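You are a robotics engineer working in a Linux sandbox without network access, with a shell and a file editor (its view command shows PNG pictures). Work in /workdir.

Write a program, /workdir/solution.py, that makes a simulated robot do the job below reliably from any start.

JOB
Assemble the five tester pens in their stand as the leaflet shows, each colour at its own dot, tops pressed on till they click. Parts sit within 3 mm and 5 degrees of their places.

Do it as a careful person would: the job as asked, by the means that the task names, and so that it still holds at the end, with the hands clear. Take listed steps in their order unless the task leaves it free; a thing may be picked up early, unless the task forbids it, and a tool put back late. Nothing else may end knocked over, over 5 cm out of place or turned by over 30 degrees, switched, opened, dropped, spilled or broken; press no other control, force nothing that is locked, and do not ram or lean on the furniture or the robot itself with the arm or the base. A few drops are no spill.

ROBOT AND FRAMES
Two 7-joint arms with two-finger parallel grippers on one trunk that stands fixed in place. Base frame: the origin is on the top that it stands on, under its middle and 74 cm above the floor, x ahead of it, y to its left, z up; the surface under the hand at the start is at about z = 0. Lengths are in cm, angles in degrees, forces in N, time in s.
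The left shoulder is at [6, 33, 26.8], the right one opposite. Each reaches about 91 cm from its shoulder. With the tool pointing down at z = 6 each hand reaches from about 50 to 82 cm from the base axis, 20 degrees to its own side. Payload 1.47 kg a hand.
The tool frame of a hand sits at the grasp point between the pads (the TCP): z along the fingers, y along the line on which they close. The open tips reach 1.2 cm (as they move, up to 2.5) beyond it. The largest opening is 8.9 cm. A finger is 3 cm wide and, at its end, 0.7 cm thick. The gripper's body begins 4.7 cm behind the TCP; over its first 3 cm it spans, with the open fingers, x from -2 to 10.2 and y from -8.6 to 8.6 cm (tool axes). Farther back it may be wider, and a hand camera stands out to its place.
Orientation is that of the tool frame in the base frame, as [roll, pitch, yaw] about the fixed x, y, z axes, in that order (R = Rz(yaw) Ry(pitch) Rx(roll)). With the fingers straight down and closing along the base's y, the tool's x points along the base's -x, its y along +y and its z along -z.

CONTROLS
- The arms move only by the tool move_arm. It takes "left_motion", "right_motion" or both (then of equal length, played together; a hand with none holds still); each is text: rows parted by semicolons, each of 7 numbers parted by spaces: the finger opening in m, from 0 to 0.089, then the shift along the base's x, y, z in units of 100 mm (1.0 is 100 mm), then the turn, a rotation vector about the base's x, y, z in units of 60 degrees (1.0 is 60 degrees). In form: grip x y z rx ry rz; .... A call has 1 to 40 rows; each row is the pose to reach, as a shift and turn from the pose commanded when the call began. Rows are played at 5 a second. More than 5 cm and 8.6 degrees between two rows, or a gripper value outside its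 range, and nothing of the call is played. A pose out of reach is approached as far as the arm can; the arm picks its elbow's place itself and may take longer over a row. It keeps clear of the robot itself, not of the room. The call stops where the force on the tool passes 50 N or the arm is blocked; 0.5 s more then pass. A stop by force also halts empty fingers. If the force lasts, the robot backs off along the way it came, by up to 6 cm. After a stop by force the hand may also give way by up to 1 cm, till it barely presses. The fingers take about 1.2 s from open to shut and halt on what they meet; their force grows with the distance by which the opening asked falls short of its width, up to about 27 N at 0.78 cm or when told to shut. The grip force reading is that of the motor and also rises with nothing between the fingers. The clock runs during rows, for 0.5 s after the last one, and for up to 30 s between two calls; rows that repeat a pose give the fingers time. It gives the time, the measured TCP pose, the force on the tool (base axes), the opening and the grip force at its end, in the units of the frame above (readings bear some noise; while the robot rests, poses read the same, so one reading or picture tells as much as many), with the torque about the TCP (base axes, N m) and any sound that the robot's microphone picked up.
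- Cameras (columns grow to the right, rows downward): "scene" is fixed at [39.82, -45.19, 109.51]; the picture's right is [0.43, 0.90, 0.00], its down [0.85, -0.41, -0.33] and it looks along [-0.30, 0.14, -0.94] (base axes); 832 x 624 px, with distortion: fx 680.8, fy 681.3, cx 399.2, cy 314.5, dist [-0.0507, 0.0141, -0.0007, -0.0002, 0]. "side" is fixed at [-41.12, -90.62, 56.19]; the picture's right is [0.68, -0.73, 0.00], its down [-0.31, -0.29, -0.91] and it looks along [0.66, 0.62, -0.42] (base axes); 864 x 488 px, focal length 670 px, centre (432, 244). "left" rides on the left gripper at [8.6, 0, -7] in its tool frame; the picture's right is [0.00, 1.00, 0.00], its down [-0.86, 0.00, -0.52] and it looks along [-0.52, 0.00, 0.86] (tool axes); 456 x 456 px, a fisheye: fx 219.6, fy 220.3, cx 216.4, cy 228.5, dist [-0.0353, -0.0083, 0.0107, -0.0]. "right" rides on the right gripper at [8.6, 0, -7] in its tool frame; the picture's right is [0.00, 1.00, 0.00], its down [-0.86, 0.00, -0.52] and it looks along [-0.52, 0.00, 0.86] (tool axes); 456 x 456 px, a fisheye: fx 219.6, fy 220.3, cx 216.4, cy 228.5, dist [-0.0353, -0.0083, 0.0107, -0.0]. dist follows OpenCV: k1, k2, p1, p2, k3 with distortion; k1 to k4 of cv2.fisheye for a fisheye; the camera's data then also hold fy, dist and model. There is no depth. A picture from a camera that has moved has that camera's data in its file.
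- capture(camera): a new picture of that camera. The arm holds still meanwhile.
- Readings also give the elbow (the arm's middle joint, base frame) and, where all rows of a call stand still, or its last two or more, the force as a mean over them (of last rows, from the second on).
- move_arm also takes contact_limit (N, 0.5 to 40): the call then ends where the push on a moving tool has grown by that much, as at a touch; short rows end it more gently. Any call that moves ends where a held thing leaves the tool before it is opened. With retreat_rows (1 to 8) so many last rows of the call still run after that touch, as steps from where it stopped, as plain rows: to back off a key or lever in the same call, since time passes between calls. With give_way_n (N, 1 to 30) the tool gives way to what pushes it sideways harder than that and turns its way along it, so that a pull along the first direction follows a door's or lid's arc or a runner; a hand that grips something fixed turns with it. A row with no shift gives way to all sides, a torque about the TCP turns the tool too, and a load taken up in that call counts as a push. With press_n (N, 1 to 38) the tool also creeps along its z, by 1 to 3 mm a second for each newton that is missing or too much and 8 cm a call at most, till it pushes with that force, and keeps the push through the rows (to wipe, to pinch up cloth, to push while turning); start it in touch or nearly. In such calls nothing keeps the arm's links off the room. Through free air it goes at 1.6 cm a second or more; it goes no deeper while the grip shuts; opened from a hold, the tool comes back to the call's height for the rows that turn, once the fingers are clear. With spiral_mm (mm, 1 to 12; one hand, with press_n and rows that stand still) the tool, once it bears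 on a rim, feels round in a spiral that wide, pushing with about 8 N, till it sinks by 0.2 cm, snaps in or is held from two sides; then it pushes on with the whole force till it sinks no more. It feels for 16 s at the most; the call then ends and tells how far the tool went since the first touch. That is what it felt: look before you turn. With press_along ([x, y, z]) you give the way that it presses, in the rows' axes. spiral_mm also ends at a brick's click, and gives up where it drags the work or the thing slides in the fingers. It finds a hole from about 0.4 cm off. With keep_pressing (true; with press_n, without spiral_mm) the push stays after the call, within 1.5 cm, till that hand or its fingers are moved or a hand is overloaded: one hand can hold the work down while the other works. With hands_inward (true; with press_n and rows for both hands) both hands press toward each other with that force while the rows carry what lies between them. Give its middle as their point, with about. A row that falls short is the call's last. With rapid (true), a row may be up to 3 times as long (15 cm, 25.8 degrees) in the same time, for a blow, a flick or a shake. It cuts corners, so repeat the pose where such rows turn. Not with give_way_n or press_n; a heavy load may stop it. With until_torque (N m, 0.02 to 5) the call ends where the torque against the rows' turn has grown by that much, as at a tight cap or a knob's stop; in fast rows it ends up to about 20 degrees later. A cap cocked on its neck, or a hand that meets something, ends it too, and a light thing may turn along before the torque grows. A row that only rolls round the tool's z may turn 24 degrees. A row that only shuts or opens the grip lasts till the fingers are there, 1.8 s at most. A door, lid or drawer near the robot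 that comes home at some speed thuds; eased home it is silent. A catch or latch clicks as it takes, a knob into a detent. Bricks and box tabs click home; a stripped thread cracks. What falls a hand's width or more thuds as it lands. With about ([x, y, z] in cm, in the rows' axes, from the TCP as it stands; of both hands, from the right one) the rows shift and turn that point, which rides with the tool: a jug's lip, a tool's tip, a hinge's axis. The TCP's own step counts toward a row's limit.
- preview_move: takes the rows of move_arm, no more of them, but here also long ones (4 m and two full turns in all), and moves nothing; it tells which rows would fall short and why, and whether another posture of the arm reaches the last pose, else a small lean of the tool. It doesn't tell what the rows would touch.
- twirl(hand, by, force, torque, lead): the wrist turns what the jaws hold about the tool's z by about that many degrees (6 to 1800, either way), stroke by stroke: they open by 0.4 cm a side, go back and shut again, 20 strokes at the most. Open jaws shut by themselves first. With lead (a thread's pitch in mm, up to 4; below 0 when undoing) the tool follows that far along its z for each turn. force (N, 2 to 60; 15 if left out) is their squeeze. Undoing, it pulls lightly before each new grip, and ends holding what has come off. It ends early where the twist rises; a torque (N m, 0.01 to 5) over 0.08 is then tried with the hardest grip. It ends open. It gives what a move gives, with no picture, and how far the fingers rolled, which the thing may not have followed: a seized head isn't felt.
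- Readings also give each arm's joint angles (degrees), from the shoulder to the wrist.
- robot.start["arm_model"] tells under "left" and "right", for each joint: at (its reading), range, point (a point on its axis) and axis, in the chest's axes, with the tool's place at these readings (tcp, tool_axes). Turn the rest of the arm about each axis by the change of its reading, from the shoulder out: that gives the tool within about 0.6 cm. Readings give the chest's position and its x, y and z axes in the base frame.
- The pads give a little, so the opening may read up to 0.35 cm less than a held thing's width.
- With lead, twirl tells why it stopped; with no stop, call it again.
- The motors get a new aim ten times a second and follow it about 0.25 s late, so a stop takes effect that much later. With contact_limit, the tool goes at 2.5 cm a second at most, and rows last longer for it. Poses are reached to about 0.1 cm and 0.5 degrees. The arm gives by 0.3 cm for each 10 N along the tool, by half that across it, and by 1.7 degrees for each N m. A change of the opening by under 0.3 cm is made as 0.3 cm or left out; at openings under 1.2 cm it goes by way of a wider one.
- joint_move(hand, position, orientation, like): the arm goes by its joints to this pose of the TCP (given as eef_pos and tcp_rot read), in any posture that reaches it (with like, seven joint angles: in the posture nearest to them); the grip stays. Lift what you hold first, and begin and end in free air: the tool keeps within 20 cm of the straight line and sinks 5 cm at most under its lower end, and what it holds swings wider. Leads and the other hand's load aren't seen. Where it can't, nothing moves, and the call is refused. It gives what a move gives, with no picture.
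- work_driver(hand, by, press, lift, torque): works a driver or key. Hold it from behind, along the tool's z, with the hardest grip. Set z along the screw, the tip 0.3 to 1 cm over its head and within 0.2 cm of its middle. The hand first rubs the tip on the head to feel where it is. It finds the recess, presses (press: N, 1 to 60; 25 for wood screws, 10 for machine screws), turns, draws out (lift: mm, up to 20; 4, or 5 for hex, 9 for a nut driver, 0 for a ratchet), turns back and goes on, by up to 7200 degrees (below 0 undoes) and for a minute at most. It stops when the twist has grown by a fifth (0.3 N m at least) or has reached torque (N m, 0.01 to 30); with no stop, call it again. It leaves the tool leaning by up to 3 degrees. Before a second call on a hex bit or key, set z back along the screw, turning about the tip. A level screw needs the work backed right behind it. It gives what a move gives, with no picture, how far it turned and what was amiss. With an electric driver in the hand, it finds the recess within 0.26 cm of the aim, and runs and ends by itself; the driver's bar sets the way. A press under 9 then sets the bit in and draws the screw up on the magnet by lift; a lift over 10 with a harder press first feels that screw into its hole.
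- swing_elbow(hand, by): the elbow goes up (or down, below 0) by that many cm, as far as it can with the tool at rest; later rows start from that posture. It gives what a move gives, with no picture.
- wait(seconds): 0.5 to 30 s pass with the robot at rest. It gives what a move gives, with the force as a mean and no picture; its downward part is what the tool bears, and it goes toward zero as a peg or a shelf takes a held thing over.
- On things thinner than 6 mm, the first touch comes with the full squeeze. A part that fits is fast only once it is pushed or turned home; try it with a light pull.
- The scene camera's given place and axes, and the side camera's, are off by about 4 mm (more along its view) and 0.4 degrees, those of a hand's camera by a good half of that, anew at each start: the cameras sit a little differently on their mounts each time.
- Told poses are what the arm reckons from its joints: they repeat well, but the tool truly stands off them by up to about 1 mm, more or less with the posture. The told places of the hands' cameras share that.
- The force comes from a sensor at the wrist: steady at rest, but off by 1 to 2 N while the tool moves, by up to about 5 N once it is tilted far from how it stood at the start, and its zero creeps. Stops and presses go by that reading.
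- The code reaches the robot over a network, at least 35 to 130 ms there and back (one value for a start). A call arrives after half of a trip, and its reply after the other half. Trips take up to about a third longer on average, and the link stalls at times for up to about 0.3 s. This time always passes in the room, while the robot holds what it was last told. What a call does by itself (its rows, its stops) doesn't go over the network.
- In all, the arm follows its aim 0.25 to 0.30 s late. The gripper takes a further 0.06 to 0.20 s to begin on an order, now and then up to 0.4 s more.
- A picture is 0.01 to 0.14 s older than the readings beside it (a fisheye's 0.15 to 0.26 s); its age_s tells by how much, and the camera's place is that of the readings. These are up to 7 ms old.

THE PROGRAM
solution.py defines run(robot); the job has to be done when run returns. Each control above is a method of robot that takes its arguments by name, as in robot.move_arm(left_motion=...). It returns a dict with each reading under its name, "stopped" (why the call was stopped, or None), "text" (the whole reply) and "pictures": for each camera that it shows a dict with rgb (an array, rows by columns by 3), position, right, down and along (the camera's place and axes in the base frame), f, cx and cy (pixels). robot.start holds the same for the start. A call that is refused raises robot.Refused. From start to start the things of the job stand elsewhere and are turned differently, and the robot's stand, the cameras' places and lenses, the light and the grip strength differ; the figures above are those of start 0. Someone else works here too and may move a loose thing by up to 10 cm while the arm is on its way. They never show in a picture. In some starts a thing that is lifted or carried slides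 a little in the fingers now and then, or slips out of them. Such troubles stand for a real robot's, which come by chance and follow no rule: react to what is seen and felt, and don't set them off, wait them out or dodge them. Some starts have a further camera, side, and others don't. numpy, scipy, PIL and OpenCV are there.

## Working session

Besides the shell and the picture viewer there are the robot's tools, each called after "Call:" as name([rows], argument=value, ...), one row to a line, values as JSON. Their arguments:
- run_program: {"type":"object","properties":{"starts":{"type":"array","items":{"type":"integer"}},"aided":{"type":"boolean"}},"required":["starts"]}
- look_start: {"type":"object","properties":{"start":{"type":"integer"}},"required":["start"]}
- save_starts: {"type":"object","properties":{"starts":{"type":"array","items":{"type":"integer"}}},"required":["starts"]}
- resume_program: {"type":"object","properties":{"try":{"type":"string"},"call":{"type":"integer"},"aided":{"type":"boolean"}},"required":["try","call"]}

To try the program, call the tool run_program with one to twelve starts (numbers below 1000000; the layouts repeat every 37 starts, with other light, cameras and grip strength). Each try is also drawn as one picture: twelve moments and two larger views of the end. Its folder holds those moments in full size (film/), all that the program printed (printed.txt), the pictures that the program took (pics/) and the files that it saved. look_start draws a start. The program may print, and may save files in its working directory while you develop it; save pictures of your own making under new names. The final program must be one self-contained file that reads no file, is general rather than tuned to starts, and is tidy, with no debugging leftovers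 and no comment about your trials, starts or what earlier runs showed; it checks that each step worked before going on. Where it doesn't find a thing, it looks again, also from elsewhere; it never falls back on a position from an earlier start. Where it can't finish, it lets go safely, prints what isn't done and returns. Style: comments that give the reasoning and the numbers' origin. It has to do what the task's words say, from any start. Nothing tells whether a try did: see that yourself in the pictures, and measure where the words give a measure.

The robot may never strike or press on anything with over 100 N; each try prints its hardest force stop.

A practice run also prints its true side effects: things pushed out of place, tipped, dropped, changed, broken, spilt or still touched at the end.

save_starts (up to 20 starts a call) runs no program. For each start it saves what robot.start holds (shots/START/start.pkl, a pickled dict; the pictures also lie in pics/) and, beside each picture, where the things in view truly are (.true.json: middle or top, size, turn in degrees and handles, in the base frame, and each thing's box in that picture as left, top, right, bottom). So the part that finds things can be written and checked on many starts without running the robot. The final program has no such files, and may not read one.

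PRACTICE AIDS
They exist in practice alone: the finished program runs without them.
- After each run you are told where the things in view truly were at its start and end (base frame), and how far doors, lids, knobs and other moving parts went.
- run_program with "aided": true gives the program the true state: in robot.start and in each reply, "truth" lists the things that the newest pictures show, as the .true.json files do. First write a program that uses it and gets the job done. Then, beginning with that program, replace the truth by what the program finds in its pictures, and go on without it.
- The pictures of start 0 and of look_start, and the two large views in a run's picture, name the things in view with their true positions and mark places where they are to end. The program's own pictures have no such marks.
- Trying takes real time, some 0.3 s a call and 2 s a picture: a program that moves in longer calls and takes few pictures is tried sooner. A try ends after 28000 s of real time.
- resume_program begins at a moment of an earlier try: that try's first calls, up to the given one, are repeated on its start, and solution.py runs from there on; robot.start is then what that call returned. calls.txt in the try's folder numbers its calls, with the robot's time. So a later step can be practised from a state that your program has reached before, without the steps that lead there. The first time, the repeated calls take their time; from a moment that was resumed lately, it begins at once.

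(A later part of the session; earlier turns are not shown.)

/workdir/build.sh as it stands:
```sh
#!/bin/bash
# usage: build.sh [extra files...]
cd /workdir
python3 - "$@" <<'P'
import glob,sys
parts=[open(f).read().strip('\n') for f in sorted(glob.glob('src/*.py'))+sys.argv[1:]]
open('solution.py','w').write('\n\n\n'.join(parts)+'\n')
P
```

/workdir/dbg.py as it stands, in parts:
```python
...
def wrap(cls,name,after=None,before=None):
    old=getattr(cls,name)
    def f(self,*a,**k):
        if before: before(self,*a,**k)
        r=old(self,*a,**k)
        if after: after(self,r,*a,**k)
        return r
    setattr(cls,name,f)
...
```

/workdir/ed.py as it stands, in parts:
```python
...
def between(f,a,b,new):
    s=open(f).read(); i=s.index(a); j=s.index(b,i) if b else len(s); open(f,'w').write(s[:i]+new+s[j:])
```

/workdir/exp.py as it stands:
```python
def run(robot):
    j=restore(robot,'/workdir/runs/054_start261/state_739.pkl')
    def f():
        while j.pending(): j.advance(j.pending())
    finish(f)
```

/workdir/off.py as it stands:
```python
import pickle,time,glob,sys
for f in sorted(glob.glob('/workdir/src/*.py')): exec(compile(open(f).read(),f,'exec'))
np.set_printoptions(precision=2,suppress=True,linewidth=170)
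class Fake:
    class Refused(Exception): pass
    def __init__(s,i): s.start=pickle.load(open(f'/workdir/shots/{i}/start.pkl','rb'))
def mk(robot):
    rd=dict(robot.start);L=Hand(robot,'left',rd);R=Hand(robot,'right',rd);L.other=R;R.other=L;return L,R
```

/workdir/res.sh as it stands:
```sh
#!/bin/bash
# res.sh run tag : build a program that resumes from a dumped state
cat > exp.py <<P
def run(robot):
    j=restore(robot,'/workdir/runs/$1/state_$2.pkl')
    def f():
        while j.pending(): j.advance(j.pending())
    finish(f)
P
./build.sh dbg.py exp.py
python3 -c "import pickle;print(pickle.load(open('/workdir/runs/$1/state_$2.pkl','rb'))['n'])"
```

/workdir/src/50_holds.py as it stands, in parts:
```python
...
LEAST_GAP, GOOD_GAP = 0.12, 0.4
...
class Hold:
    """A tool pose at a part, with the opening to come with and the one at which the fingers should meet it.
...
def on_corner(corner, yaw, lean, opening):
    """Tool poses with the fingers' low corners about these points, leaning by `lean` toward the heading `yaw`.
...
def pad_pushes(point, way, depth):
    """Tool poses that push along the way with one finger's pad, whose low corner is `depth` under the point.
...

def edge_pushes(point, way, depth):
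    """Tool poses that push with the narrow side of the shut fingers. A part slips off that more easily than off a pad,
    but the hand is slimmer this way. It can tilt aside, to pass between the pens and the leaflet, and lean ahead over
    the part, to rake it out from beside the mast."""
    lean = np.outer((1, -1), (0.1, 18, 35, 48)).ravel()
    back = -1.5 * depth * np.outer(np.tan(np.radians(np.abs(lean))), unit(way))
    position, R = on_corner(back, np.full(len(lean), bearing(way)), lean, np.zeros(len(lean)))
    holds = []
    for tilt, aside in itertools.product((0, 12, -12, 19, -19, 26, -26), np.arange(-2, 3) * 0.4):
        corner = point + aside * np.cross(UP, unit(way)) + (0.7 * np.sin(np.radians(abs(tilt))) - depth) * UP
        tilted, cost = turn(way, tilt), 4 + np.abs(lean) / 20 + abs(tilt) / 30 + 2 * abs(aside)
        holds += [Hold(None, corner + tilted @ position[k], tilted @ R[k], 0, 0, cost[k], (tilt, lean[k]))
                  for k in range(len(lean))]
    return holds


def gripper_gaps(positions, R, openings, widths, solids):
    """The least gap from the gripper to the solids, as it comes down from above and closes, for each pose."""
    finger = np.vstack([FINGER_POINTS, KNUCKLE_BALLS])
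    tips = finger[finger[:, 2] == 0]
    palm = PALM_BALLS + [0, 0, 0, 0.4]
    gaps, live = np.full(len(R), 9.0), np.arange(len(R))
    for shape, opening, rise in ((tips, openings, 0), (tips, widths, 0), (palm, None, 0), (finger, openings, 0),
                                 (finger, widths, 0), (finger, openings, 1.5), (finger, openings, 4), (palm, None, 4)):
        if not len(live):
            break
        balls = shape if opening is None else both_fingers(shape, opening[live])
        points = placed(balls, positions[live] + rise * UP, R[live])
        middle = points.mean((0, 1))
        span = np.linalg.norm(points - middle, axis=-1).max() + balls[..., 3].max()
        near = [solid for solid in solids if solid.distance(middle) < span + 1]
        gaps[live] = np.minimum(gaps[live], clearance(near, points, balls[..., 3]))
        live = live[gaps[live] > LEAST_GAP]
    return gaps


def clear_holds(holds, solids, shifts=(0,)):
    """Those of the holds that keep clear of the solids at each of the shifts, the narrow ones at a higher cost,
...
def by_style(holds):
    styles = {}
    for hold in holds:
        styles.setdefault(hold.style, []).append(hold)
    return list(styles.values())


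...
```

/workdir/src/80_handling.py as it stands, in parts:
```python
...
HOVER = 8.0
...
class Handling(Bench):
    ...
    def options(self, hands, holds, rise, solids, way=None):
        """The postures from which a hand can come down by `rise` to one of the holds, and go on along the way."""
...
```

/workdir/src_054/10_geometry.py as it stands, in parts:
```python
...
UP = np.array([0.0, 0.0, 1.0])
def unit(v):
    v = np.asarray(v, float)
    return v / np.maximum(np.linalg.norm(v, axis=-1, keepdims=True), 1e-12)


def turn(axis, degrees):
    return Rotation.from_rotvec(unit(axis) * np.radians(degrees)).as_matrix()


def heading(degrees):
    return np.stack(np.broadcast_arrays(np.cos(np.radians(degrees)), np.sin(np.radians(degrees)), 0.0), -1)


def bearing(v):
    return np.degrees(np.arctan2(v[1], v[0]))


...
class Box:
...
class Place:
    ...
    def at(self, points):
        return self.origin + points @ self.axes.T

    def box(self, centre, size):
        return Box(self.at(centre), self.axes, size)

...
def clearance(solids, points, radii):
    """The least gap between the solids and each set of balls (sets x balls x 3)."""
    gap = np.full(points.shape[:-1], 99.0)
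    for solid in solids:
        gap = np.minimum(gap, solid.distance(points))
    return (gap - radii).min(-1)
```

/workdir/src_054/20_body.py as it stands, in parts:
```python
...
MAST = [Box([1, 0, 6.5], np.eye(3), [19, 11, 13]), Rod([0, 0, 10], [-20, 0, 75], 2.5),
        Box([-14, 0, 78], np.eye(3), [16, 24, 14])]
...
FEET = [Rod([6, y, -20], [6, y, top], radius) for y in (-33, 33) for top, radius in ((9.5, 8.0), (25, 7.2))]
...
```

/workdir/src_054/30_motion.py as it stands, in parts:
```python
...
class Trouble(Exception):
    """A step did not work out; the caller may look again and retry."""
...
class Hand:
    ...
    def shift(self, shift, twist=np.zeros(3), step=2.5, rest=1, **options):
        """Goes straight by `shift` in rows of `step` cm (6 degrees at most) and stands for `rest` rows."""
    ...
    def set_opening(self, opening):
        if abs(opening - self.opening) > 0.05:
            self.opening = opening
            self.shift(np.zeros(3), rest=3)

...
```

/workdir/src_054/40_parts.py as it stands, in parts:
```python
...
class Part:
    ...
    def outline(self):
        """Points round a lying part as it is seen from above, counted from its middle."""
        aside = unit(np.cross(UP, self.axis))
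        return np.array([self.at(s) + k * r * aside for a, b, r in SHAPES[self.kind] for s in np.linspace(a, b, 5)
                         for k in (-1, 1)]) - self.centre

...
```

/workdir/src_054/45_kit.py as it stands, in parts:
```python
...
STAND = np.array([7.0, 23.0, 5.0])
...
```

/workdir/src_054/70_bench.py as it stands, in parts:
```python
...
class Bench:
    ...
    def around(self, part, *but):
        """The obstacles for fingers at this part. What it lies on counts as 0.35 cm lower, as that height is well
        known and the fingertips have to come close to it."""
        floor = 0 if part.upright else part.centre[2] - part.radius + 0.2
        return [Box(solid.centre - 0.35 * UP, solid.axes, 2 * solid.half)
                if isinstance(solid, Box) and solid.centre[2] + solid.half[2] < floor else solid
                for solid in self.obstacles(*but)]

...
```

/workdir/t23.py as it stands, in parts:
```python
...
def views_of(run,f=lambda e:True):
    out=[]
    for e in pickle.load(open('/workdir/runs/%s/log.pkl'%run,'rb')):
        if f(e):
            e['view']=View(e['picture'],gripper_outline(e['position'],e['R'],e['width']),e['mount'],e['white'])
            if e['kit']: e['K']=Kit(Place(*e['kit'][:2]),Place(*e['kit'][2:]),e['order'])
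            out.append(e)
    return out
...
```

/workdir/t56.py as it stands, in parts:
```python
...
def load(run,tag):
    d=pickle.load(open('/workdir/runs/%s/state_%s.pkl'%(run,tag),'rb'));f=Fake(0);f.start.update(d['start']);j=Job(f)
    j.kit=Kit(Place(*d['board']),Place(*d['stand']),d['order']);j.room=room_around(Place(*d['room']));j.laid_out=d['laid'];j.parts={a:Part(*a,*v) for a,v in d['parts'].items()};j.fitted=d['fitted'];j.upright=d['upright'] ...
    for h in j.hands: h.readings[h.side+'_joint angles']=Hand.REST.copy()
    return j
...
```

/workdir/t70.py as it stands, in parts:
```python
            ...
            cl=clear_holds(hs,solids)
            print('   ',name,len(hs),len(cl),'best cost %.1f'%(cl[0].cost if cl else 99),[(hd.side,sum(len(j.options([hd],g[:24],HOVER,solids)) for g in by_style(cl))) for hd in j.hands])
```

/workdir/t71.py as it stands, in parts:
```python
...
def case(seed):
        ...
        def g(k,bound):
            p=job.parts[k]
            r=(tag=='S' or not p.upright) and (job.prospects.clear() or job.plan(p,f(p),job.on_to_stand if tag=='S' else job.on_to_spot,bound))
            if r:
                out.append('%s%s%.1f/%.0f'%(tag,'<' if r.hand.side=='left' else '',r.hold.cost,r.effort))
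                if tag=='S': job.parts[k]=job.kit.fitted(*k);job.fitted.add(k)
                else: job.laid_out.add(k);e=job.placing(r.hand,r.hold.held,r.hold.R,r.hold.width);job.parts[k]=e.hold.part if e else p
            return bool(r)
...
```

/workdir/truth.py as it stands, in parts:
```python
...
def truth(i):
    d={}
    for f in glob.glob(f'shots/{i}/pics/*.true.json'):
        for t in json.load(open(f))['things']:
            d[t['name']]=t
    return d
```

```bash
cd /workdir; cat > t73.py <<'P'
from t71 import *
for seed in map(int,sys.argv[1:]):
    i,job,c=case(seed);p=job.parts['top',c];print(seed,p.centre,job.kit.stand.origin)
    steps=np.arange(2,24,.5)
    cramped=[job.kit.stand.box(-STAND[2] * UP, STAND + [3.4, -2, 0]),Box(MAST[0].centre, MAST[0].axes, 2 * (MAST[0].half + 3))]
    for d in heading(np.arange(4)*90):
        cores=p.centre[None,None,None]+np.multiply.outer(steps,d)[:,None,None]
        room=clearance(job.kit.walls+FEET,cores,0);blocked=(room<p.radius-.25).any(1);room=np.minimum(room,clearance(cramped,cores,0))
        cost=.15*steps+4*np.maximum(0,2.8-room.max(1))+99*np.cumsum(blocked)
        if cost.min()>20: continue
        point=p.centre+d*((p.outline()@d).min()-GOOD_GAP)
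        for L in (min(steps[cost.argmin()],6),2):
            way=d*(L+.4)
            hs=clear_holds(pad_pushes(point,way,.55)+edge_pushes(point,way,.55),job.around(p));n1=len(hs)
            hs=clear_holds(hs,job.around(p,p.key),np.outer((.33,.67,1),way))
            os_=job.options(job.hands,[g[0] for g in by_style(hs)],HOVER,job.around(p),way)
            os2=job.options(job.hands,[g[0] for g in by_style(hs)],0,job.around(p),way)
            print('  ',d[:2].round(),'cost %.1f'%cost.min(),steps[cost.argmin()],L,n1,len(hs),len(os_),len(os2),{o.hold.style for o in os2})
P
OMP_NUM_THREADS=1 python3 t73.py 22 81 121 135 145 71 131 2>&1 | cut -c1-250
```

```text
22 [15.63  4.73  1.55] [20.8 -4.5  5.9]
   [0. 1.] cost 1.3 5.5 5.5 138 138 0 0 set()
   [0. 1.] cost 1.3 5.5 2 138 138 0 0 set()
   [-1.  0.] cost 11.0 2.0 2.0 0 0 0 0 set()
   [-1.  0.] cost 11.0 2.0 2 0 0 0 0 set()
   [-0. -1.] cost 5.6 22.5 6 177 109 0 0 set()
   [-0. -1.] cost 5.6 22.5 2 177 122 0 0 set()
81 [15.16  2.48  1.55] [20.8  5.5  5.9]
   [0. 1.] cost 2.5 16.5 6 188 187 0 0 set()
   [0. 1.] cost 2.5 16.5 2 188 187 0 0 set()
   [-1.  0.] cost 12.9 2.0 2.0 0 0 0 0 set()
   [-1.  0.] cost 12.9 2.0 2 0 0 0 0 set()
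   [-0. -1.] cost 6.0 9.5 6 193 167 0 0 set()
   [-0. -1.] cost 6.0 9.5 2 193 186 0 0 set()
121 [14.44  9.66  1.55] [20.8  5.5  5.9]
   [1. 0.] cost 14.9 2.0 2.0 35 35 0 0 set()
   [1. 0.] cost 14.9 2.0 2 35 35 0 0 set()
   [0. 1.] cost 1.3 9.0 6 349 260 0 0 set()
   [0. 1.] cost 1.3 9.0 2 349 341 0 0 set()
   [-1.  0.] cost 6.9 2.0 2.0 0 0 0 0 set()
   [-1.  0.] cost 6.9 2.0 2 0 0 0 0 set()
   [-0. -1.] cost 7.7 2.0 2.0 351 342 0 0 set()
   [-0. -1.] cost 7.7 2.0 2 351 342 0 0 set()
135 [14.06 -6.06  1.55] [ 20.8 -14.5   5.9]
   [1. 0.] cost 13.3 2.0 2.0 256 47 0 0 set()
   [1. 0.] cost 13.3 2.0 2 256 47 0 0 set()
   [0. 1.] cost 2.6 17.5 6 430 430 0 0 set()
   [0. 1.] cost 2.6 17.5 2 430 430 0 0 set()
   [-1.  0.] cost 17.3 2.0 2.0 0 0 0 0 set()
   [-1.  0.] cost 17.3 2.0 2 0 0 0 0 set()
   [-0. -1.] cost 5.5 20.5 6 472 383 0 0 set()
   [-0. -1.] cost 5.5 20.5 2 472 386 0 0 set()
145 [13.79 -2.76  1.55] [20.8 -9.5  5.9]
   [1. 0.] cost 12.3 2.0 2.0 41 36 0 0 set()
   [1. 0.] cost 12.3 2.0 2 41 36 0 0 set()
   [0. 1.] cost 2.2 14.5 6 410 410 0 0 set()
   [0. 1.] cost 2.2 14.5 2 410 408 0 0 set()
   [-1.  0.] cost 18.3 2.0 2.0 0 0 0 0 set()
   [-1.  0.] cost 18.3 2.0 2 0 0 0 0 set()
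   [-0. -1.] cost 2.9 19.5 6 449 408 0 0 set()
   [-0. -1.] cost 2.9 19.5 2 449 407 0 0 set()
71 [12.29 -3.33  1.18] [20.8  5.5  5.9]
   [1. 0.] cost 8.3 2.0 2.0 340 14 0 0 set()
   [1. 0.] cost 8.3 2.0 2 340 14 0 0 set()
   [0. 1.] cost 2.2 15.0 6 268 248 0 0 set()
   [0. 1.] cost 2.2 15.0 2 268 253 0 0 set()
   [-1.  0.] cost 15.9 23.5 6 0 0 0 0 set()
   [-1.  0.] cost 15.9 23.5 2 0 0 0 0 set()
   [-0. -1.] cost 1.2 8.0 6 267 267 0 0 set()
   [-0. -1.] cost 1.2 8.0 2 267 267 0 0 set()
131 [ 23.71 -27.4    1.55] [ 20.8 -14.5   5.9]
   [1. 0.] cost 0.8 5.0 5.0 38 0 0 0 set()
   [1. 0.] cost 0.8 5.0 2 38 1 0 0 set()
   [-1.  0.] cost 2.8 8.5 6 32 0 0 0 set()
   [-1.  0.] cost 2.8 8.5 2 32 3 0 0 set()
   [-0. -1.] cost 9.1 2.0 2.0 0 0 0 0 set()
   [-0. -1.] cost 9.1 2.0 2 0 0 0 0 set()
```

```bash
cd /workdir; python3 - <<'P'
from ed import *
between('src/50_holds.py','def edge_pushes','def gripper_gaps','''def edge_pushes(point, way, depth):
    """Tool poses that push with the narrow side of the shut fingers. A part slips off that more easily than off a pad,
    but the hand is slimmer this way and can tilt aside, to pass between the pens and the leaflet."""
    holds, lean = [], np.array([0.1, -0.1, 18, -18])
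    position, R = on_corner(0, np.full(4, bearing(way)), lean, np.zeros(4))
    for tilt, aside, k in itertools.product((0, 12, -12, 19, -19, 26, -26), np.arange(-2, 3) * 0.4, range(4)):
        corner = point + aside * np.cross(UP, unit(way)) + (0.7 * np.sin(np.radians(abs(tilt))) - depth) * UP
        tilted, cost = turn(way, tilt), 4 + abs(lean[k]) / 40 + abs(tilt) / 30 + 2 * abs(aside)
        holds.append(Hold(None, corner + tilted @ position[k], tilted @ R[k], 0, 0, cost, (tilt, lean[k])))
    return holds


''')
P
cat inj.py
```

```text
RNG=np.random.default_rng();DROP={'barrel':RNG.integers(1,6),'refill':RNG.integers(1,6)};LEGS=[None]
def inj_take(j,r,o,**k):
    kind=o.hold.part.kind
    if kind in DROP:
        DROP[kind]-=1
        if DROP[kind]==0: LEGS[0]=1
def inj_step(h,q):
    if LEGS[0] and h.held:
        OLD(h,h.q+RNG.uniform(.1,.9)*(q-h.q));drop(h)
OLD=Hand.joint_step
def drop(h):
    LEGS[0]=None;o=h.opening;print('#%d DROP'%SPY.n,h.held.name,h.load.centre);h.set_opening(h.width+.8);h.set_opening(o);raise Trouble('dropped')
def inj_ins(j,h):
    if LEGS[0]: drop(h)
def found(j,r,k):
    t=SPY.truth.get('%s %s'%k[::-1]);print('  found',*k,j.parts[k].centre,j.parts[k].axis,t and (t['centre'],t['tilt']))
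wrap(Job,'take',inj_take);wrap(Hand,'joint_step',before=inj_step);wrap(Job,'insert',before=inj_ins);wrap(Job,'search',found)
wrap(Job,'take',before=lambda j,o,**k:o.hold.part.kind!='top' and j.setbacks[o.hold.part.key]>=1 and print('#%d take'%SPY.n,o.hold.part.name,o.hand.side[0],np.array(o.hold.style),k,off(o.hold.part)))
_p=Job.pending
Job.pending=lambda j:[k for k in _p(j) if k[0]!='top']
```

```bash
cd /workdir; cat > inj2.py <<'P'
RNG=np.random.default_rng();N=[2]
def inj_ins(j,h):
    if N[0] and h.held.kind=='top':
        N[0]-=1
        goal=j.kit.stand.at(np.array([RNG.uniform(5.2,6),RNG.uniform(-8,8),0]))
        h.shift(3.5*UP);h.shift((goal-h.load.centre)*[1,1,0],contact_limit=2);h.shift(-(h.load.centre[2]-3)*UP,step=.5,contact_limit=1.5)
        o=h.opening;print('#%d DROP'%SPY.n,h.held.name,h.load.centre-j.kit.stand.origin);h.set_opening(h.width+.8);h.set_opening(o);h.shift(8*UP);raise Trouble('dropped')
def found(j,r,k):
    t=SPY.truth.get('%s %s'%k[::-1]);print('  found',*k,j.parts[k].centre-j.kit.stand.origin,'%.0f'%bearing(j.parts[k].axis),t and (t['centre']-j.parts[k].centre,t['tilt']))
wrap(Job,'insert',before=inj_ins);wrap(Job,'search',found);wrap(Job,'inspect',found)
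P
cat > res2.sh <<'P'
#!/bin/bash
./res.sh $1 $2; ./build.sh dbg.py inj2.py exp.py
P
chmod +x res2.sh; for r in 053_start192 053_start204 053_start216 053_start202; do python3 - $r <<'P'
import glob,pickle,sys
exec(open('off.py').read())
r=sys.argv[1] if len(sys.argv)>1 else None
o=[]
for f in glob.glob('runs/%s/state_[0-9]*.pkl'%r):
    d=pickle.load(open(f,'rb'));o.append((d['n'],sum(k[0]=='top' for k in d['fitted'])))
print(r,d['stand'][0],sorted(o))
P
done
```

```text
053_start192 [22.84 -9.62  5.9 ] [(238, 0), (255, 0), (277, 0), (300, 0), (318, 0), (341, 0), (367, 0), (374, 0), (378, 0), (381, 0), (414, 1), (437, 2), (442, 2), (453, 2), (488, 2), (504, 2), (520, 2), (537, 2), (541, 2), (545, 2), (548, 2), (565, 2), (570, 2), (607, 3), (621, 3), (625, 3), (628, 3), (649, 3), (652, 3), (655, 3), (685, 4), (708, 4), (719, 4), (735, 4), (748, 4), (776, 5)]
053_start204 [22.89 -9.67  5.97] [(248, 0), (267, 0), (282, 0), (299, 0), (315, 0), (333, 0), (337, 0), (340, 0), (343, 0), (374, 1), (404, 2), (420, 2), (423, 2), (445, 3), (467, 3), (470, 3), (504, 4), (515, 4), (550, 4), (569, 4), (576, 4), (588, 4), (592, 4), (608, 4), (627, 4), (648, 5), (677, 5)]
053_start216 [20.82  5.58  5.91] [(253, 0), (278, 0), (298, 0), (325, 0), (349, 0), (377, 0), (381, 0), (385, 0), (406, 1), (430, 2), (448, 3), (452, 3), (474, 3), (477, 3), (518, 4), (538, 4), (542, 4), (557, 4), (576, 4), (603, 5)]
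053_start202 [ 20.79 -14.54   5.9 ] [(249, 0), (282, 0), (302, 0), (328, 0), (352, 0), (373, 0), (377, 0), (383, 0), (389, 0), (395, 0), (421, 1), (426, 1), (431, 1), (450, 1), (453, 1), (477, 2), (498, 2), (502, 2), (506, 2), (541, 3), (558, 3), (561, 3), (589, 4), (597, 4), (633, 4), (649, 4), (654, 4), (676, 4), (680, 4), (714, 5)]
```

```bash
cd /workdir; ./res2.sh 053_start216 430
```

```text
430
```

Call:
resume_program(try="053_start216", call=430, aided=true)

```text
start 216: the program ran to its end; ended at 2576 s after 1131 calls; force stops 0; side effects: none; picture: runs/056_start216/film.png
truly, at the start (base frame, cm): black pen barrel middle [21.9, 27.4, 2.7], turned -90.0 degrees; bare black refill middle [25.5, -16.4, 6.6], turned -90.0 degrees; blue pen barrel middle [21.9, 40.0, 2.7], turned -90.0 degrees; bare blue refill middle [25.5, -28.8, 6.6], turned -90.0 degrees; red pen barrel middle [21.9, 31.6, 2.7], turned -90.0 degrees; bare red refill middle [25.5, -20.4, 6.6], turned -90.0 degrees; green pen barrel middle [21.9, 23.2, 2.7], turned -90.0 degrees; bare green refill middle [25.5, -12.2, 6.6], turned -90.0 degrees; orange pen barrel middle [21.9, 35.8, 2.7], turned -90.0 degrees; bare orange refill middle [25.5, -24.7, 6.6], turned -90.0 degrees; black pen top middle [17.6, -20.5, 3.5], turned -90.0 degrees; blue pen top middle [22.0, -22.3, 1.5], turned 48.0 degrees; red pen top middle [24.9, -32.2, 1.5], turned 78.0 degrees; green pen top middle [17.6, -12.1, 3.5], turned -90.0 degrees; orange pen top middle [17.6, -16.3, 3.5], turned -90.0 degrees; tester pen leaflet middle [45.6, 3.5, 13.3], turned -90.0 degrees
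truly, at the end (base frame, cm): black pen barrel middle [21.6, 14.0, 7.4], turned 122.0 degrees; bare black refill middle [21.6, 14.0, 6.9], turned -115.0 degrees; blue pen barrel middle [21.6, 9.8, 7.4], turned 117.0 degrees; bare blue refill middle [21.6, 9.8, 6.9], turned -96.0 degrees; red pen barrel middle [21.7, 5.5, 7.4], turned 121.0 degrees; bare red refill middle [21.7, 5.5, 6.9], turned -93.0 degrees; green pen barrel middle [21.6, 1.4, 7.4], turned 112.0 degrees; bare green refill middle [21.6, 1.4, 6.9], turned -138.0 degrees; orange pen barrel middle [21.6, -2.9, 7.4], turned 121.0 degrees; bare orange refill middle [21.6, -2.9, 6.9], turned -45.0 degrees; black pen top middle [26.1, -0.4, 2.7], turned -64.0 degrees; blue pen top middle [21.6, 9.8, 14.3], turned 88.0 degrees; red pen top middle [21.7, 5.5, 14.3], turned -175.0 degrees; green pen top middle [21.6, 1.4, 14.3], turned -93.0 degrees; orange pen top middle [21.6, -2.9, 14.3], turned -163.0 degrees
 []
  found top blue [  0.98 -28.07  -4.36] -32 (array([-0.  , -0.11, -0.05]), 90)
  found top black [ -3.22 -26.07  -2.41] 0 (array([-0.  , -0.01, -0.  ]), 0)
#479 DROP black top [ 5.28 -5.91  3.7 ]
Setback: dropped
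  #482 move l [26.09, -0.3, 19.7] F [0.7, -0.3, 0.2] w 0.48 []
Setback: the black top slipped from the fingers
  found top blue [  0.96 -28.08  -4.36] -32 (array([ 0.02, -0.1 , -0.05]), 90)
  #486 search top black
  found top black [ 5.4  -6.43 -4.36] -73 (array([-0.12,  0.45,  1.15]), 0)
  #520 LOST top black
  #520 search top black
  found top black [ 5.39 -6.34 -4.36] -71 (array([-0.11,  0.36,  1.15]), 0)
  #544 LOST top black
  #544 search top black
Setback: the black top is not to be seen
  #682 join l [25.52, 41.49, 16.46] F [1.0, -0.7, 0.3] w 0.48 []
  #685 search top black
Setback: the black top is not to be seen
  #830 join l [25.58, 41.39, 16.43] F [0.7, -0.8, 0.0] w 0.48 []
  #833 search top black
Setback: the black top is not to be seen
  #975 join l [25.68, 41.31, 16.41] F [0.8, -0.7, 0.0] w 0.48 []
  #978 search top black
  found top black [ 5.36 -6.34 -4.36] -73 (array([-0.08,  0.36,  1.15]), 0)
  #1004 LOST top black
  #1004 search top black
  found top black [ 5.39 -6.4  -4.36] -74 (array([-0.11,  0.42,  1.15]), 0)
  #1028 LOST top black
  #1028 search top black
Setback: the black top is not to be seen
  #1162 join l [25.66, 41.33, 16.52] F [1.3, -0.6, 0.0] w 0.48 []
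  #1165 search top black
  found top black [ 5.32 -6.33 -4.36] -70 (array([-0.03,  0.35,  1.15]), 0)
  #1192 LOST top black
  #1192 search top black
  found top black [ 5.32 -6.35 -4.36] -69 (array([-0.04,  0.37,  1.15]), 0)
  #1224 LOST top black
  #1224 search top black
  found top black [ 5.41 -6.44 -4.36] -75 (array([-0.13,  0.47,  1.15]), 0)
  #1248 LOST top black
Setback: the black top does not show plainly
  #1246 join l [29.3, 4.37, 10.34] F [1.0, -0.4, 0.2] w 0.48 []
  #1249 search top black
Setback: the black top is not to be seen
  #1388 join l [25.56, 41.43, 16.45] F [1.5, -0.7, 0.4] w 0.48 []
  found top red [ 6.04 42.45 -5.26] -179 (array([ 0.04, -0.13, -0.05]), 90)
  found top blue [ 2.01 46.48 -5.26] -45 (array([-0.03, -0.06, -0.05]), 90)
Setback: the fingers closed to 0.0 cm on the red top
  #1475 move l [26.27, 48.03, 2.84] F [1.2, -0.1, 0.3] w 2.0 []
  found top red [12.77 42.48 -5.26] -178 (array([ 0.02, -0.06, -0.05]), 90)
  found top red [ 6.09 42.76 -5.26] -105 (array([-0.  , -0.04, -0.05]), 90)
END missing [('top', 'black')] n 1561 cpu 295
```

```bash
cd /workdir; sed -n 1,391p src/60_seeing.py
```

```text
# ---------------------------------------------------------------- pictures

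# What each refill takes from the red, green and blue behind it.
INKS = ((0.86, 0.9, 1), (1, 0.86, 0.26), (0.39, 0.9, 1), (1, 0.62, 0.97), (0.12, 0.54, 1))


def gripper_outline(position, R, opening):
    """Boxes that cover what the gripper hides from its own camera."""
    tip, boxes = finger_reach(opening), [((-1, 0, -9.2), (6.6, 12, 10))]
    for side in (-1, 1):
        boxes += [((0, side * (opening / 2 + 0.7), tip - 2.2), (3.2, 1.5, 4.6)),
                  ((0, side * (opening / 2 + 2.2), tip - 6.0), (3.4, 4.6, 4.6))]
    return [Box(position + R @ centre, R, size) for centre, size in boxes]


class View:
    """A hand camera's picture. `mount` corrects the told camera by a shift and a turn in its own axes,
    and `white` is the colour that the stand has in this camera."""

    def __init__(self, picture, gripper, mount, white):
        self.picture, self.gripper, self.white = picture, gripper, white
        told = np.column_stack([picture[name] for name in ('right', 'down', 'along')])
        self.place = picture['position'] + told @ mount[:3]
        self.axes = told @ Rotation.from_rotvec(mount[3:], degrees=True).as_matrix()

    def retuned(self, mount, white):
        return View(self.picture, self.gripper, mount, white)

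    def rgb(self):
        """With the colour cast taken out, and scaled so that the usual brightness is 1."""
        rgb = self.picture['rgb'] / self.white
        return (rgb / np.median(rgb[40:280, 100:340, 1])).astype(np.float32)

    def evidence(self):
        """For each colour a picture from 0 to 1. In log(red / green) and log(blue / green) the parts lie at: red
        (1.0, 0), orange (0.6, -0.6), green (-0.5, -0.5), blue (-0.3, 0.5); wood is at (0.26, -0.34) at most."""
        rgb = self.rgb
        red, blue = (np.log((rgb[..., k] + 0.05) / (rgb[..., 1] + 0.05)) for k in (0, 2))
        seen = {'red': ramp(np.minimum(red, red + blue), 0.25, 0.6),
                'green': ramp(np.minimum(-red, -blue), 0.1, 0.32),
                'blue': ramp(np.minimum(blue - red, 2 * blue), 0.2, 0.6)}
        seen['orange'] = ramp(np.minimum(red, -blue), 0.32, 0.46) * ramp(rgb[..., 0], 0.4, 0.6) * (1 - seen['red'])
        plain = 1 - np.max(list(seen.values()), 0)
        around = self.background(31)
        seen['black'] = plain * ramp(rgb.max(2) / np.clip(around.max(2), 0.8, 1.1), 0.72, 0.45)
        seen['white'] = plain * ramp(rgb.min(2) / around.min(2), 1.1, 1.35)
        seen['wood'] = (red - blue) / 0.4
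        # Each of the five colours, and a hole, is dark in at least one channel.
        seen['spot'] = ramp(rgb.min(2) / cv2.dilate(cv2.blur(rgb.min(2), (3, 3)), np.ones((17, 17))), 0.85, 0.45)
        return seen

    def inks(self):
        """The same for refills, which are so thin that what lies behind shows through: they are told by how much
        of that they take away in each channel."""
        taken = 1 - self.rgb / self.background(19)
        fits = np.exp((unit(taken) @ unit(INKS).T - 1) / 0.01) + 1e-30
        shares = fits / fits.sum(2, keepdims=True) * ramp(taken.max(2, keepdims=True), 0.15, 0.45)
        return dict(zip(COLOURS, np.moveaxis(shares, 2, 0).astype(np.float32).copy()))

    def background(self, size):
        return cv2.medianBlur(np.clip(self.rgb * 100, 1, 255).astype(np.uint8), size) / np.float32(100)

    def showing(self, colour, part=None):
        """A lying refill is lit from above, and so shows its own colour too."""
        if not part or part.kind != 'refill':
            return self.evidence[colour]
        return self.inks[colour] if part.upright else np.maximum(self.inks[colour], self.evidence[colour])

    def project(self, points):
        lens, ray = self.picture, (points - self.place) @ self.axes
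        across = np.hypot(ray[..., 0], ray[..., 1]) + 1e-9
        angle = np.arctan2(across, ray[..., 2])
        bent = angle * np.polyval([*lens['dist'][::-1], 1], angle ** 2)
        # The told centre counts from the corner of the first pixel, arrays from its middle.
        return ray[..., :2] * (bent / across)[..., None] * [lens['f'], lens['fy']] + [lens['cx'], lens['cy']] - 0.5

    def rays(self, pixels):
        lens = self.picture
        flat = (pixels + 0.5 - [lens['cx'], lens['cy']]) / [lens['f'], lens['fy']]
        angle = bent = np.linalg.norm(flat, axis=-1, keepdims=True)
        for _ in range(4):
            angle = bent / np.polyval([*lens['dist'][::-1], 1], angle ** 2)
        return np.concatenate([unit(flat) * np.sin(angle), np.cos(angle)], -1) @ self.axes.T

    def sample(self, image, points):
        pixels = self.project(points).astype(np.float32)
        flat = pixels.reshape(-1, pixels.shape[-2], 2)
        return cv2.remap(image, flat, None, cv2.INTER_LINEAR).reshape(pixels.shape[:-1] + image.shape[2:])

    def sees(self, points, solids=()):
        """The lens is good out to 54 degrees from its axis."""
        rays = unit(points - self.place)
        visible = rays @ self.axes[:, 2] > np.cos(np.radians(54))
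        for solid in [*self.gripper, *solids]:
            toward = solid.centre - self.place
            near = visible & (np.maximum(rays @ toward, 0) ** 2 > toward @ toward - solid.bound ** 2)
            if near.any():
                visible[near] = ~solid.hides(points[near], self.place)
        return visible


def chart(views, colour, points, solids=(), unseen=0.0, part=None):
    """The evidence for a colour at these points, from all views that see them; near ones count most."""
    total, weights = np.full(points.shape[:-1], unseen * 1e-12), np.full(points.shape[:-1], 1e-12)
    for view in views:
        weight = view.sees(points, solids) / np.sum((points - view.place) ** 2, -1) ** 2
        total += weight * view.sample(view.showing(colour, part), points)
        weights += weight
    return total / weights


def matches(image, points, pitch, size, pattern, yaws, count=1):
    """The best places (score, point, yaw) of a pattern in a chart whose rows run along y. The pattern gives for
    points of its own frame where the chart should be high and where low; a perfect match scores 1."""
    high, low = pattern(Place([0, 0, 0], 0).grid(size / 2, size / 2, pitch))
    kernel, scores = (high / high.sum() - low / low.sum()).astype(np.float32), []
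    for yaw in yaws:
        turned = cv2.warpAffine(kernel, cv2.getRotationMatrix2D([len(kernel) // 2] * 2, float(yaw), 1), kernel.shape)
        scores.append(cv2.filter2D(image.astype(np.float32), -1, turned))
    best, turns, found = np.max(scores, 0), np.argmax(scores, 0), []
    for _ in range(count):
        at = np.unravel_index(best.argmax(), best.shape)
        found.append((best[at], points[at], yaws[turns[at]]))
        best[np.linalg.norm(points - points[at], axis=-1) < size / 2] = -1
    return found


# ---------------------------------------------------------------- finding the stand and the board

def stand_pattern(points):
    apart = np.linalg.norm(points[..., None, :] - DISCS, axis=-1).min(-1)
    return apart < DISC_RADIUS, (apart > DISC_RADIUS + 0.3) & (np.abs(points) < STAND / 2 - 0.3).all(-1)


def find_stand(views, around, reach):
    """The stand's rough place within `reach` of a point at the height of its top, or None."""
    points = Place(around, 0).grid(reach + 12, reach + 12, 0.2)
    image = chart(views, 'spot', points, unseen=0.4)
    score, point, yaw = matches(image, points, 0.2, 24, stand_pattern, np.arange(0, 360, 3))[0]
    if score < 0.4:
        return None
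    # Turned half round, the pattern nearly fits again; the dots are the row that has colours.
    both = [Place(point, yaw), Place(Place(point, yaw).at(HOLES[2] + DOTS[2]), yaw + 180)]
    return max(both, key=lambda stand: dot_colours(views, stand)[:, 1:].sum())


def dot_colours(views, stand):
    """How much each dot looks like each colour."""
    points = np.array([Place(dot, 0).grid(0.3, 0.3, 0.15) for dot in stand.at(DOTS)])
    return np.column_stack([chart(views, colour, points).mean((1, 2)) for colour in COLOURS])


def disc_pixels(view, stand, solids):
    """The middles of the holes and dots that show plainly near where they should: {number: pixel}."""
    found = {}
    for number, centre in enumerate(stand.at(DISCS)):
        for _ in range(4):
            points = Place(centre, 0).grid(1.3, 1.3, 0.1)
            rgb, apart = view.sample(view.rgb, points), np.linalg.norm(points - centre, axis=-1)
            ground = np.median(rgb[(apart > 1.05) & (apart < 1.3)], 0)
            contrast = ground - np.median(rgb[apart < 0.5], 0) + 1e-6
            share = ramp((ground - rgb) @ contrast / (contrast @ contrast), 0.25, 0.75) * (apart < 1.15) + 1e-9
            centre = np.tensordot(share, points, 2) / share.sum()
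        radius = np.sqrt(share.sum() / np.pi) * 0.1
        if (abs(radius - DISC_RADIUS) < 0.12 and (contrast > 0.4 * ground).any()
                and view.sees(points[apart < 1.0], solids).all()):
            found[number] = view.project(centre)
    return found


def disc_errors(views, pixels, stand):
    """In units of 0.2 px, which is how well a disc's middle is found."""
    return np.concatenate([(view.project(stand.at(DISCS[k])) - pixel) / 0.2
                           for view, found in zip(views, pixels) for k, pixel in found.items()])


def calibrate(views, stand):
    """The camera's mount and the stand's place that fit views from several sides, or None.
    The mount is expected within 0.3 cm and 0.3 degrees of what is told."""
    pixels = []
    for view in views:
        rough = find_stand([view], stand.origin, 3)
        pixels.append(disc_pixels(view, rough, ()) if rough and rough.axes[:, 0] @ stand.axes[:, 0] > 0 else {})
    if sum(len(found) >= 7 for found in pixels) < 3:
        return None

    def errors(x):
        mounted = [view.retuned(x[:6], view.white) for view in views]
        return np.append(disc_errors(mounted, pixels, stand.moved(x[6:])), x[:6] / 0.3)

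    fit = least_squares(errors, np.zeros(10), loss='soft_l1', f_scale=2)
    return (fit.x[:6], stand.moved(fit.x[6:])) if np.median(np.abs(fit.fun)) < 2 else None


def stand_white(views, stand):
    points = stand.grid(3, 11, 0.3)
    return np.median(np.vstack([view.sample(view.picture['rgb'], points)[view.sees(points)] for view in views]), 0)


def locate_stand(view, kit, rough, solids):
    """The stand's exact place near a rough one, from one calibrated view. None unless three discs show there,
    two of them dots of the right colours."""
    pixels = rough and disc_pixels(view, rough, solids)
    if not pixels or len(pixels) < 3:
        return None
    fit = least_squares(lambda x: disc_errors([view], [pixels], rough.moved(np.insert(x, 2, 0))), np.zeros(3),
                        loss='soft_l1', f_scale=2)
    stand = rough.moved(np.insert(fit.x, 2, 0))
    colours = dot_colours([view], stand)[range(5), [COLOURS.index(colour) for colour in kit.order]]
    return stand if np.count_nonzero(colours > 0.4) >= 2 and np.median(np.abs(fit.fun)) < 4 else None


def board_pattern(points):
    outside = Box([0, 0, 0], np.eye(3), BOARD).distance(points)
    wood = clearance([Box([x, y, 0], np.eye(3), size) for (x, y, _), size in WOOD], points[..., None, :], 0)
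    return (outside > 0.5) & (outside < 1.5) | (wood < -0.3), (outside < -0.3) & (wood > 1)


def find_board(views, stand):
    """The board's rough place, or None: a grey plate on a wooden table, with wooden pieces on it."""
    points = Place(stand.origin - (STAND[2] - 1) * UP, 0).grid(55, 55, 0.4)
    image = np.clip(chart(views, 'wood', points, unseen=0.5), 0, 1)
    score, point, yaw = matches(image, points, 0.4, 82, board_pattern, np.arange(0, 360, 2))[0]
    return Place(point - UP, yaw) if score > 0.5 else None


def refine_board(views, kit):
    """Moves the board's model onto the edges between wood and grey. Only edges whose side face is turned away
    from the camera are used, as those are true outlines."""
    for reach in (1.2, 0.8, 0.5, 0.5):
        rows, offsets = [], []
        for box in [kit.plate] + kit.wood:
            for k, sign in itertools.product((0, 1), (-1, 1)):
                normal, half = sign * box.axes[:, k], box.half[1 - k] - 0.3
                edge = (box.centre + box.half[2] * UP + box.half[k] * normal
                        + np.outer(np.linspace(-half, half, int(half) + 4), box.axes[:, 1 - k]))
                across = edge[:, None] + np.outer(np.linspace(-reach, reach, 15), normal) + 0.02 * UP
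                for view in views:
                    wood = view.sample(view.evidence['wood'], across)
                    inner, outer = wood[:, :3].mean(1), wood[:, -3:].mean(1)
                    good = ((np.abs(inner - outer) > 0.6) & view.sees(across, kit.solids).all(1)
                            & (unit(view.place - edge) @ normal < 0.05))
                    # Edges count less from afar, where a pixel and the arm's own errors are larger.
                    weight = 20 / np.linalg.norm(edge[good] - view.place, axis=1)
                    inside = ramp(wood[good], outer[good, None], inner[good, None]).mean(1)
                    swing = np.radians(np.cross(edge[good] - kit.board.origin, normal)[:, 2])
                    rows.append(weight[:, None] * np.column_stack([np.tile(normal[:2], (len(swing), 1)), swing]))
                    offsets.append(weight * (inside - 0.5) * 2 * reach * 15 / 14)
        rows, offsets = np.vstack(rows), np.concatenate(offsets)
        fit = least_squares(lambda x: np.append(rows @ x - offsets, 0.2 * x), np.zeros(3), loss='soft_l1', f_scale=0.1)
        kit.board = kit.board.moved(np.insert(fit.x, 2, 0))
    return np.count_nonzero(np.abs(fit.fun) < 0.15)


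# ---------------------------------------------------------------- finding parts

# Scores (see settle) of parts that are there run from 0.55 up, and lie near 0.9 in the open. Holes stay below 0.45;
# a shaded face of the wood can reach 0.7 in a single slanting view.
FOUND, SURELY_FOUND = 0.48, 0.75


def silhouette(part, eye, rays, start, blur):
    """How far the part, from `start` along it, covers each ray with its colour and with its white end."""
    cos, toward = rays @ part.axis, part.tip - eye
    sin = np.sqrt(np.maximum(1 - cos ** 2, 1e-6))
    aside = np.abs(rays @ np.cross(part.axis, toward)) / sin
    along = (rays @ toward * cos - part.axis @ toward) / sin
    covers = []
    for a, b, radius in SHAPES[part.kind]:
        bulge = np.abs(cos) * np.sqrt(np.maximum(radius ** 2 - aside ** 2, 0))
        inside = np.minimum(radius - aside, bulge + np.minimum(along - max(a, start) * sin, b * sin - along))
        covers.append(ramp(inside, -blur, blur) * (b > start))
    white, coloured = covers.pop(), np.max(covers, 0)
    return (np.where(cos < 0, np.minimum(coloured, 1 - white), coloured),
            np.where(cos < 0, white, np.minimum(white, 1 - coloured)))


class Window:
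    """The pixels of a view around a part that nothing hides."""

    def __init__(self, view, part, solids, margin):
        self.view = view
        along = np.linspace(0, part.length, int(3 * part.length))
        free = along[clearance(solids, part.at(along)[:, None], 0) > 0] if part.upright else along
        self.start = free[0] if len(free) else 0.0
        spine = part.at(along[along >= self.start])
        distance = np.linalg.norm(spine - view.place, axis=1)
        self.pixel = distance.mean() / view.picture['f']
        mask, pixels = np.zeros(view.rgb.shape[:2], np.uint8), view.project(spine).round().astype(int)
        for pixel, far in zip(pixels, distance):
            cv2.circle(mask, pixel.tolist(), int((part.radius + margin) * view.picture['f'] / max(far, 5)) + 1, 1, -1)
        rays = view.rays(np.column_stack([columns, rows]))
        depth = distance[np.argmax(rays @ unit(spine - view.place).T, 1)] - 2 * part.radius
        keep = view.sees(view.place + rays * depth[:, None], solids)
        self.rays, self.shown = rays[keep], keep.sum() / max(len(keep), 1)
        self.colour = view.showing(part.colour, part)[rows, columns][keep]
        self.white = view.evidence['white'][rows, columns][keep]

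    def cover(self, part, blur=0.0):
        return silhouette(part, self.view.place, self.rays, self.start, max(blur, self.pixel))


def windows(views, part, solids, margin):
    """Of the views that show a fair share of the part, the three that show it best."""
    found = [Window(view, part, solids, margin) for view in views if view.sees(part.at([0, part.length / 2])).any()]
    return sorted((w for w in found if w.shown > 0.35), key=lambda w: w.pixel / w.shown)[:3]


def likeness(views, part, solids):
    """How well the pictures bear the part out: the overlap (0 to 1) of its outline with its colour, plus up to
    a quarter for a white end that is white. None where no picture shows the place."""
    sums = np.zeros(4)
    for window in windows(views, part, solids, 0.5):
        coloured, white = window.cover(part)
        sums += [np.minimum(coloured, window.colour).sum(), np.maximum(coloured, window.colour).sum(),
                 white @ window.white, white.sum()]
    return sums[0] / sums[1] + 0.25 * sums[2] / (sums[3] + 1) if sums[1] > 10 else None


def fit_part(views, part, solids, spread, axes=np.eye(3)):
    """Moves the part's outline onto its colour. `spread` is how far it may be off, as three shifts and three turns
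    in the given axes (0 where it can't). Neighbouring pixels err together, so each is given little weight."""
    spread, first = np.asarray(spread, float), part
    free, x = np.diag(spread)[spread > 0], np.zeros(np.count_nonzero(spread))
    for margin, blur in ((0.9, 0.4), (0.5, 0.0)):
        near = windows(views, part, solids, margin)

        def errors(x):
            moved = first.moved(x @ free, first.centre, axes)
            return np.concatenate([x] + [(w.cover(moved, blur)[0] - w.colour) * 0.5 for w in near])

        x = least_squares(errors, x, xtol=1e-3, ftol=1e-3, max_nfev=15).x
        part = first.moved(x @ free, first.centre, axes)
    return part


def clutter(views, part, kit):
    """What to take off a lying part's score, as folds, print and other things may look much like it: the share of
    the ground round it that is neither the board nor bare table, or a fifth among the stand's dots."""
    ground = Place(part.centre - part.radius * UP, bearing(part.axis)).grid(part.length / 2 + 2, 2.5, 0.25)
    table = ramp(chart(views, 'wood', ground, unseen=1), 0.4, 0.7)
    bare = np.maximum(table, kit.plate.distance(ground * [1, 1, 0]) < 0.6)
    beside = clearance(part.solids(), ground[..., None, :], 0) > 0.5
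    return 0.2 if part.centre[2] > kit.stand.origin[2] else 1 - bare[beside].mean()


def settle(views, part, kit, solids):
    """Fits a part that stands in a hole or lies, and gives its score with it. A lying one is tried both ways round."""
    if part.upright:
        part = fit_part(views, part, solids, (0.12, 0.12, 0, 0, 0, 0))
        return likeness(views, part, solids) or 0, part
    fits, coloured = [], (SHAPES[part.kind][0][0] + SHAPES[part.kind][-1][0]) / 2
    for fit in (part, kit.lying(*part.key, part.at(2 * coloured - part.length / 2), bearing(-part.axis))):
        for _ in range(2):
            fit = fit_part(views, fit, solids, (1, 1, 0, 0, 0, 20))
            fit = kit.lying(*part.key, fit.centre, bearing(fit.axis))
        fits.append((likeness(views, fit, solids) or 0, fit))
    score, part = max(fits, key=lambda found: found[0])
    return score - clutter(views, part, kit), part


def propped(views, part, solids):
    """The part as it lies on top of others, if views from both sides plainly put it higher; else as it is."""
    fits = [fit_part(views, part.placed(part.tip + rise * UP, part.axis), solids, (1, 0.3, 0.3, 3, 15, 0),
                     tool_axes(part.axis, UP)) for rise in (0.6, 1.2, 1.8)]
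    scores = [likeness(views, fit, solids) or 0 for fit in fits]
    best = fits[np.argmax(scores)]
    plain = max(scores) > max(FOUND, (likeness(views, part, solids) or 0) + 0.1)
    return best if plain and best.centre[2] > part.centre[2] + 0.5 else part


def lying_guesses(views, kind, colour, kit):
    """Where the colour forms a bar of the part's size on the board or the table."""
    part = Part(kind, colour, [0, 0, 0], [1, 0, 0])
    begins, ends = SHAPES[kind][0][0], SHAPES[kind][-1][0]
    ahead = np.array([view.place + 0.3 * view.place[2] * view.axes[:, 2] for view in views])
    points = Place((ahead.max(0) + ahead.min(0)) / 2, 0).grid(*np.ptp(ahead, axis=0)[:2] / 2 + 20, 0.15)
    points[..., 2] = kit.floor(points) + part.radius + 0.05
    image = chart(views, colour, points, kit.walls, part=part)

    def bar(own):
        outside = np.maximum(np.abs(own[..., 0]) - (ends - begins) / 2, np.abs(own[..., 1]) - part.radius)
        return outside < 0, (outside > 0.15) & (outside < 0.7)

    found = matches(image, points, 0.15, ends + 1.6, bar, np.arange(0, 180, 5 if ends > 5 else 12), 5)
    return [kit.lying(kind, colour, point + heading(yaw) * (part.length - begins - ends) / 2, yaw)
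            for score, point, yaw in found if score > 0.2]
```

```bash
cd /workdir; cat > t74.py <<'P'
from t23 import *
run=sys.argv[1];a,b=int(sys.argv[2]),int(sys.argv[3]);name=sys.argv[4]+' top'
for e in views_of(run,lambda e:a<=e['n']<=b):
    t=e['truth'].get(name);p=e['parts'].get(('top',sys.argv[4]))
    print(e['n'],e['tag'],e['side'][0],e['view'].place.round(0),t and (t['centre'],t['tilt'],t['yaw']),p and (p[0]+1.8*p[1]).round(1))
P
OMP_NUM_THREADS=1 python3 t74.py 054_start261 372 490 green | cut -c1-150
```

```text
376 glance l [  9. -14.  21.] ([17.6, -12.1, 3.5], 0, -90.0) [ 17.5 -12.1   3.5]
386 look_at l [ 18. -12.  26.] ([17.6, -12.1, 3.5], 0, -87.0) None
389 look_at l [22. -9. 27.] ([17.6, -12.1, 3.5], 0, -87.0) None
392 look_at l [ 8. -9. 27.] ([17.6, -12.1, 3.5], 0, -87.0) None
395 look_at l [ 22. -23.  27.] ([17.6, -12.1, 3.5], 0, -87.0) None
398 look_at l [ 16. -23.  26.] ([17.6, -12.1, 3.5], 0, -87.0) None
401 look_at l [22.  5. 27.] ([17.6, -12.1, 3.5], 0, -87.0) None
405 look_at l [ 8.  6. 27.] ([17.6, -12.1, 3.5], 0, -87.0) None
410 look_at l [ 22. -36.  27.] ([17.6, -12.1, 3.5], 0, -87.0) None
416 look_at r [ 16. -36.  25.] ([17.6, -12.1, 3.5], 0, -87.0) None
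421 look_at r [22. 19. 27.] ([17.6, -12.1, 3.5], 0, -87.0) None
426 look_at r [16. 19. 25.] ([17.6, -12.1, 3.5], 0, -87.0) None
430 look_at r [22. 33. 27.] ([17.6, -12.1, 3.5], 0, -87.0) None
433 look_at r [22. 39. 25.] ([17.6, -12.1, 3.5], 0, -87.0) None
441 look_at l [ 8. 47. 27.] ([17.6, -12.1, 3.5], 0, -87.0) None
447 look_at l [  9. -12.  23.] ([17.6, -12.1, 3.5], 0, -87.0) None
450 look_at l [13. -9. 24.] ([17.6, -12.1, 3.5], 0, -87.0) None
453 look_at l [ 14. -14.  23.] ([17.6, -12.1, 3.5], 0, -87.0) None
458 look_at l [13.  5. 24.] ([17.6, -12.1, 3.5], 0, -87.0) None
463 look_at l [ 22. -36.  27.] ([17.6, -12.1, 3.5], 0, -87.0) None
467 look_at l [13. 19. 24.] ([17.6, -12.1, 3.5], 0, -87.0) None
470 look_at l [22. 33. 27.] ([17.6, -12.1, 3.5], 0, -87.0) None
475 look_at l [13. 47. 24.] ([17.6, -12.1, 3.5], 0, -87.0) None
480 look_at l [ 25. -12.  24.] ([17.6, -12.1, 3.5], 0, -87.0) None
483 look_at l [29. -9. 25.] ([17.6, -12.1, 3.5], 0, -87.0) None
487 look_at l [ 17. -21.  26.] ([17.6, -12.1, 3.5], 0, -87.0) [ 17.3 -12.2   3.5]
```

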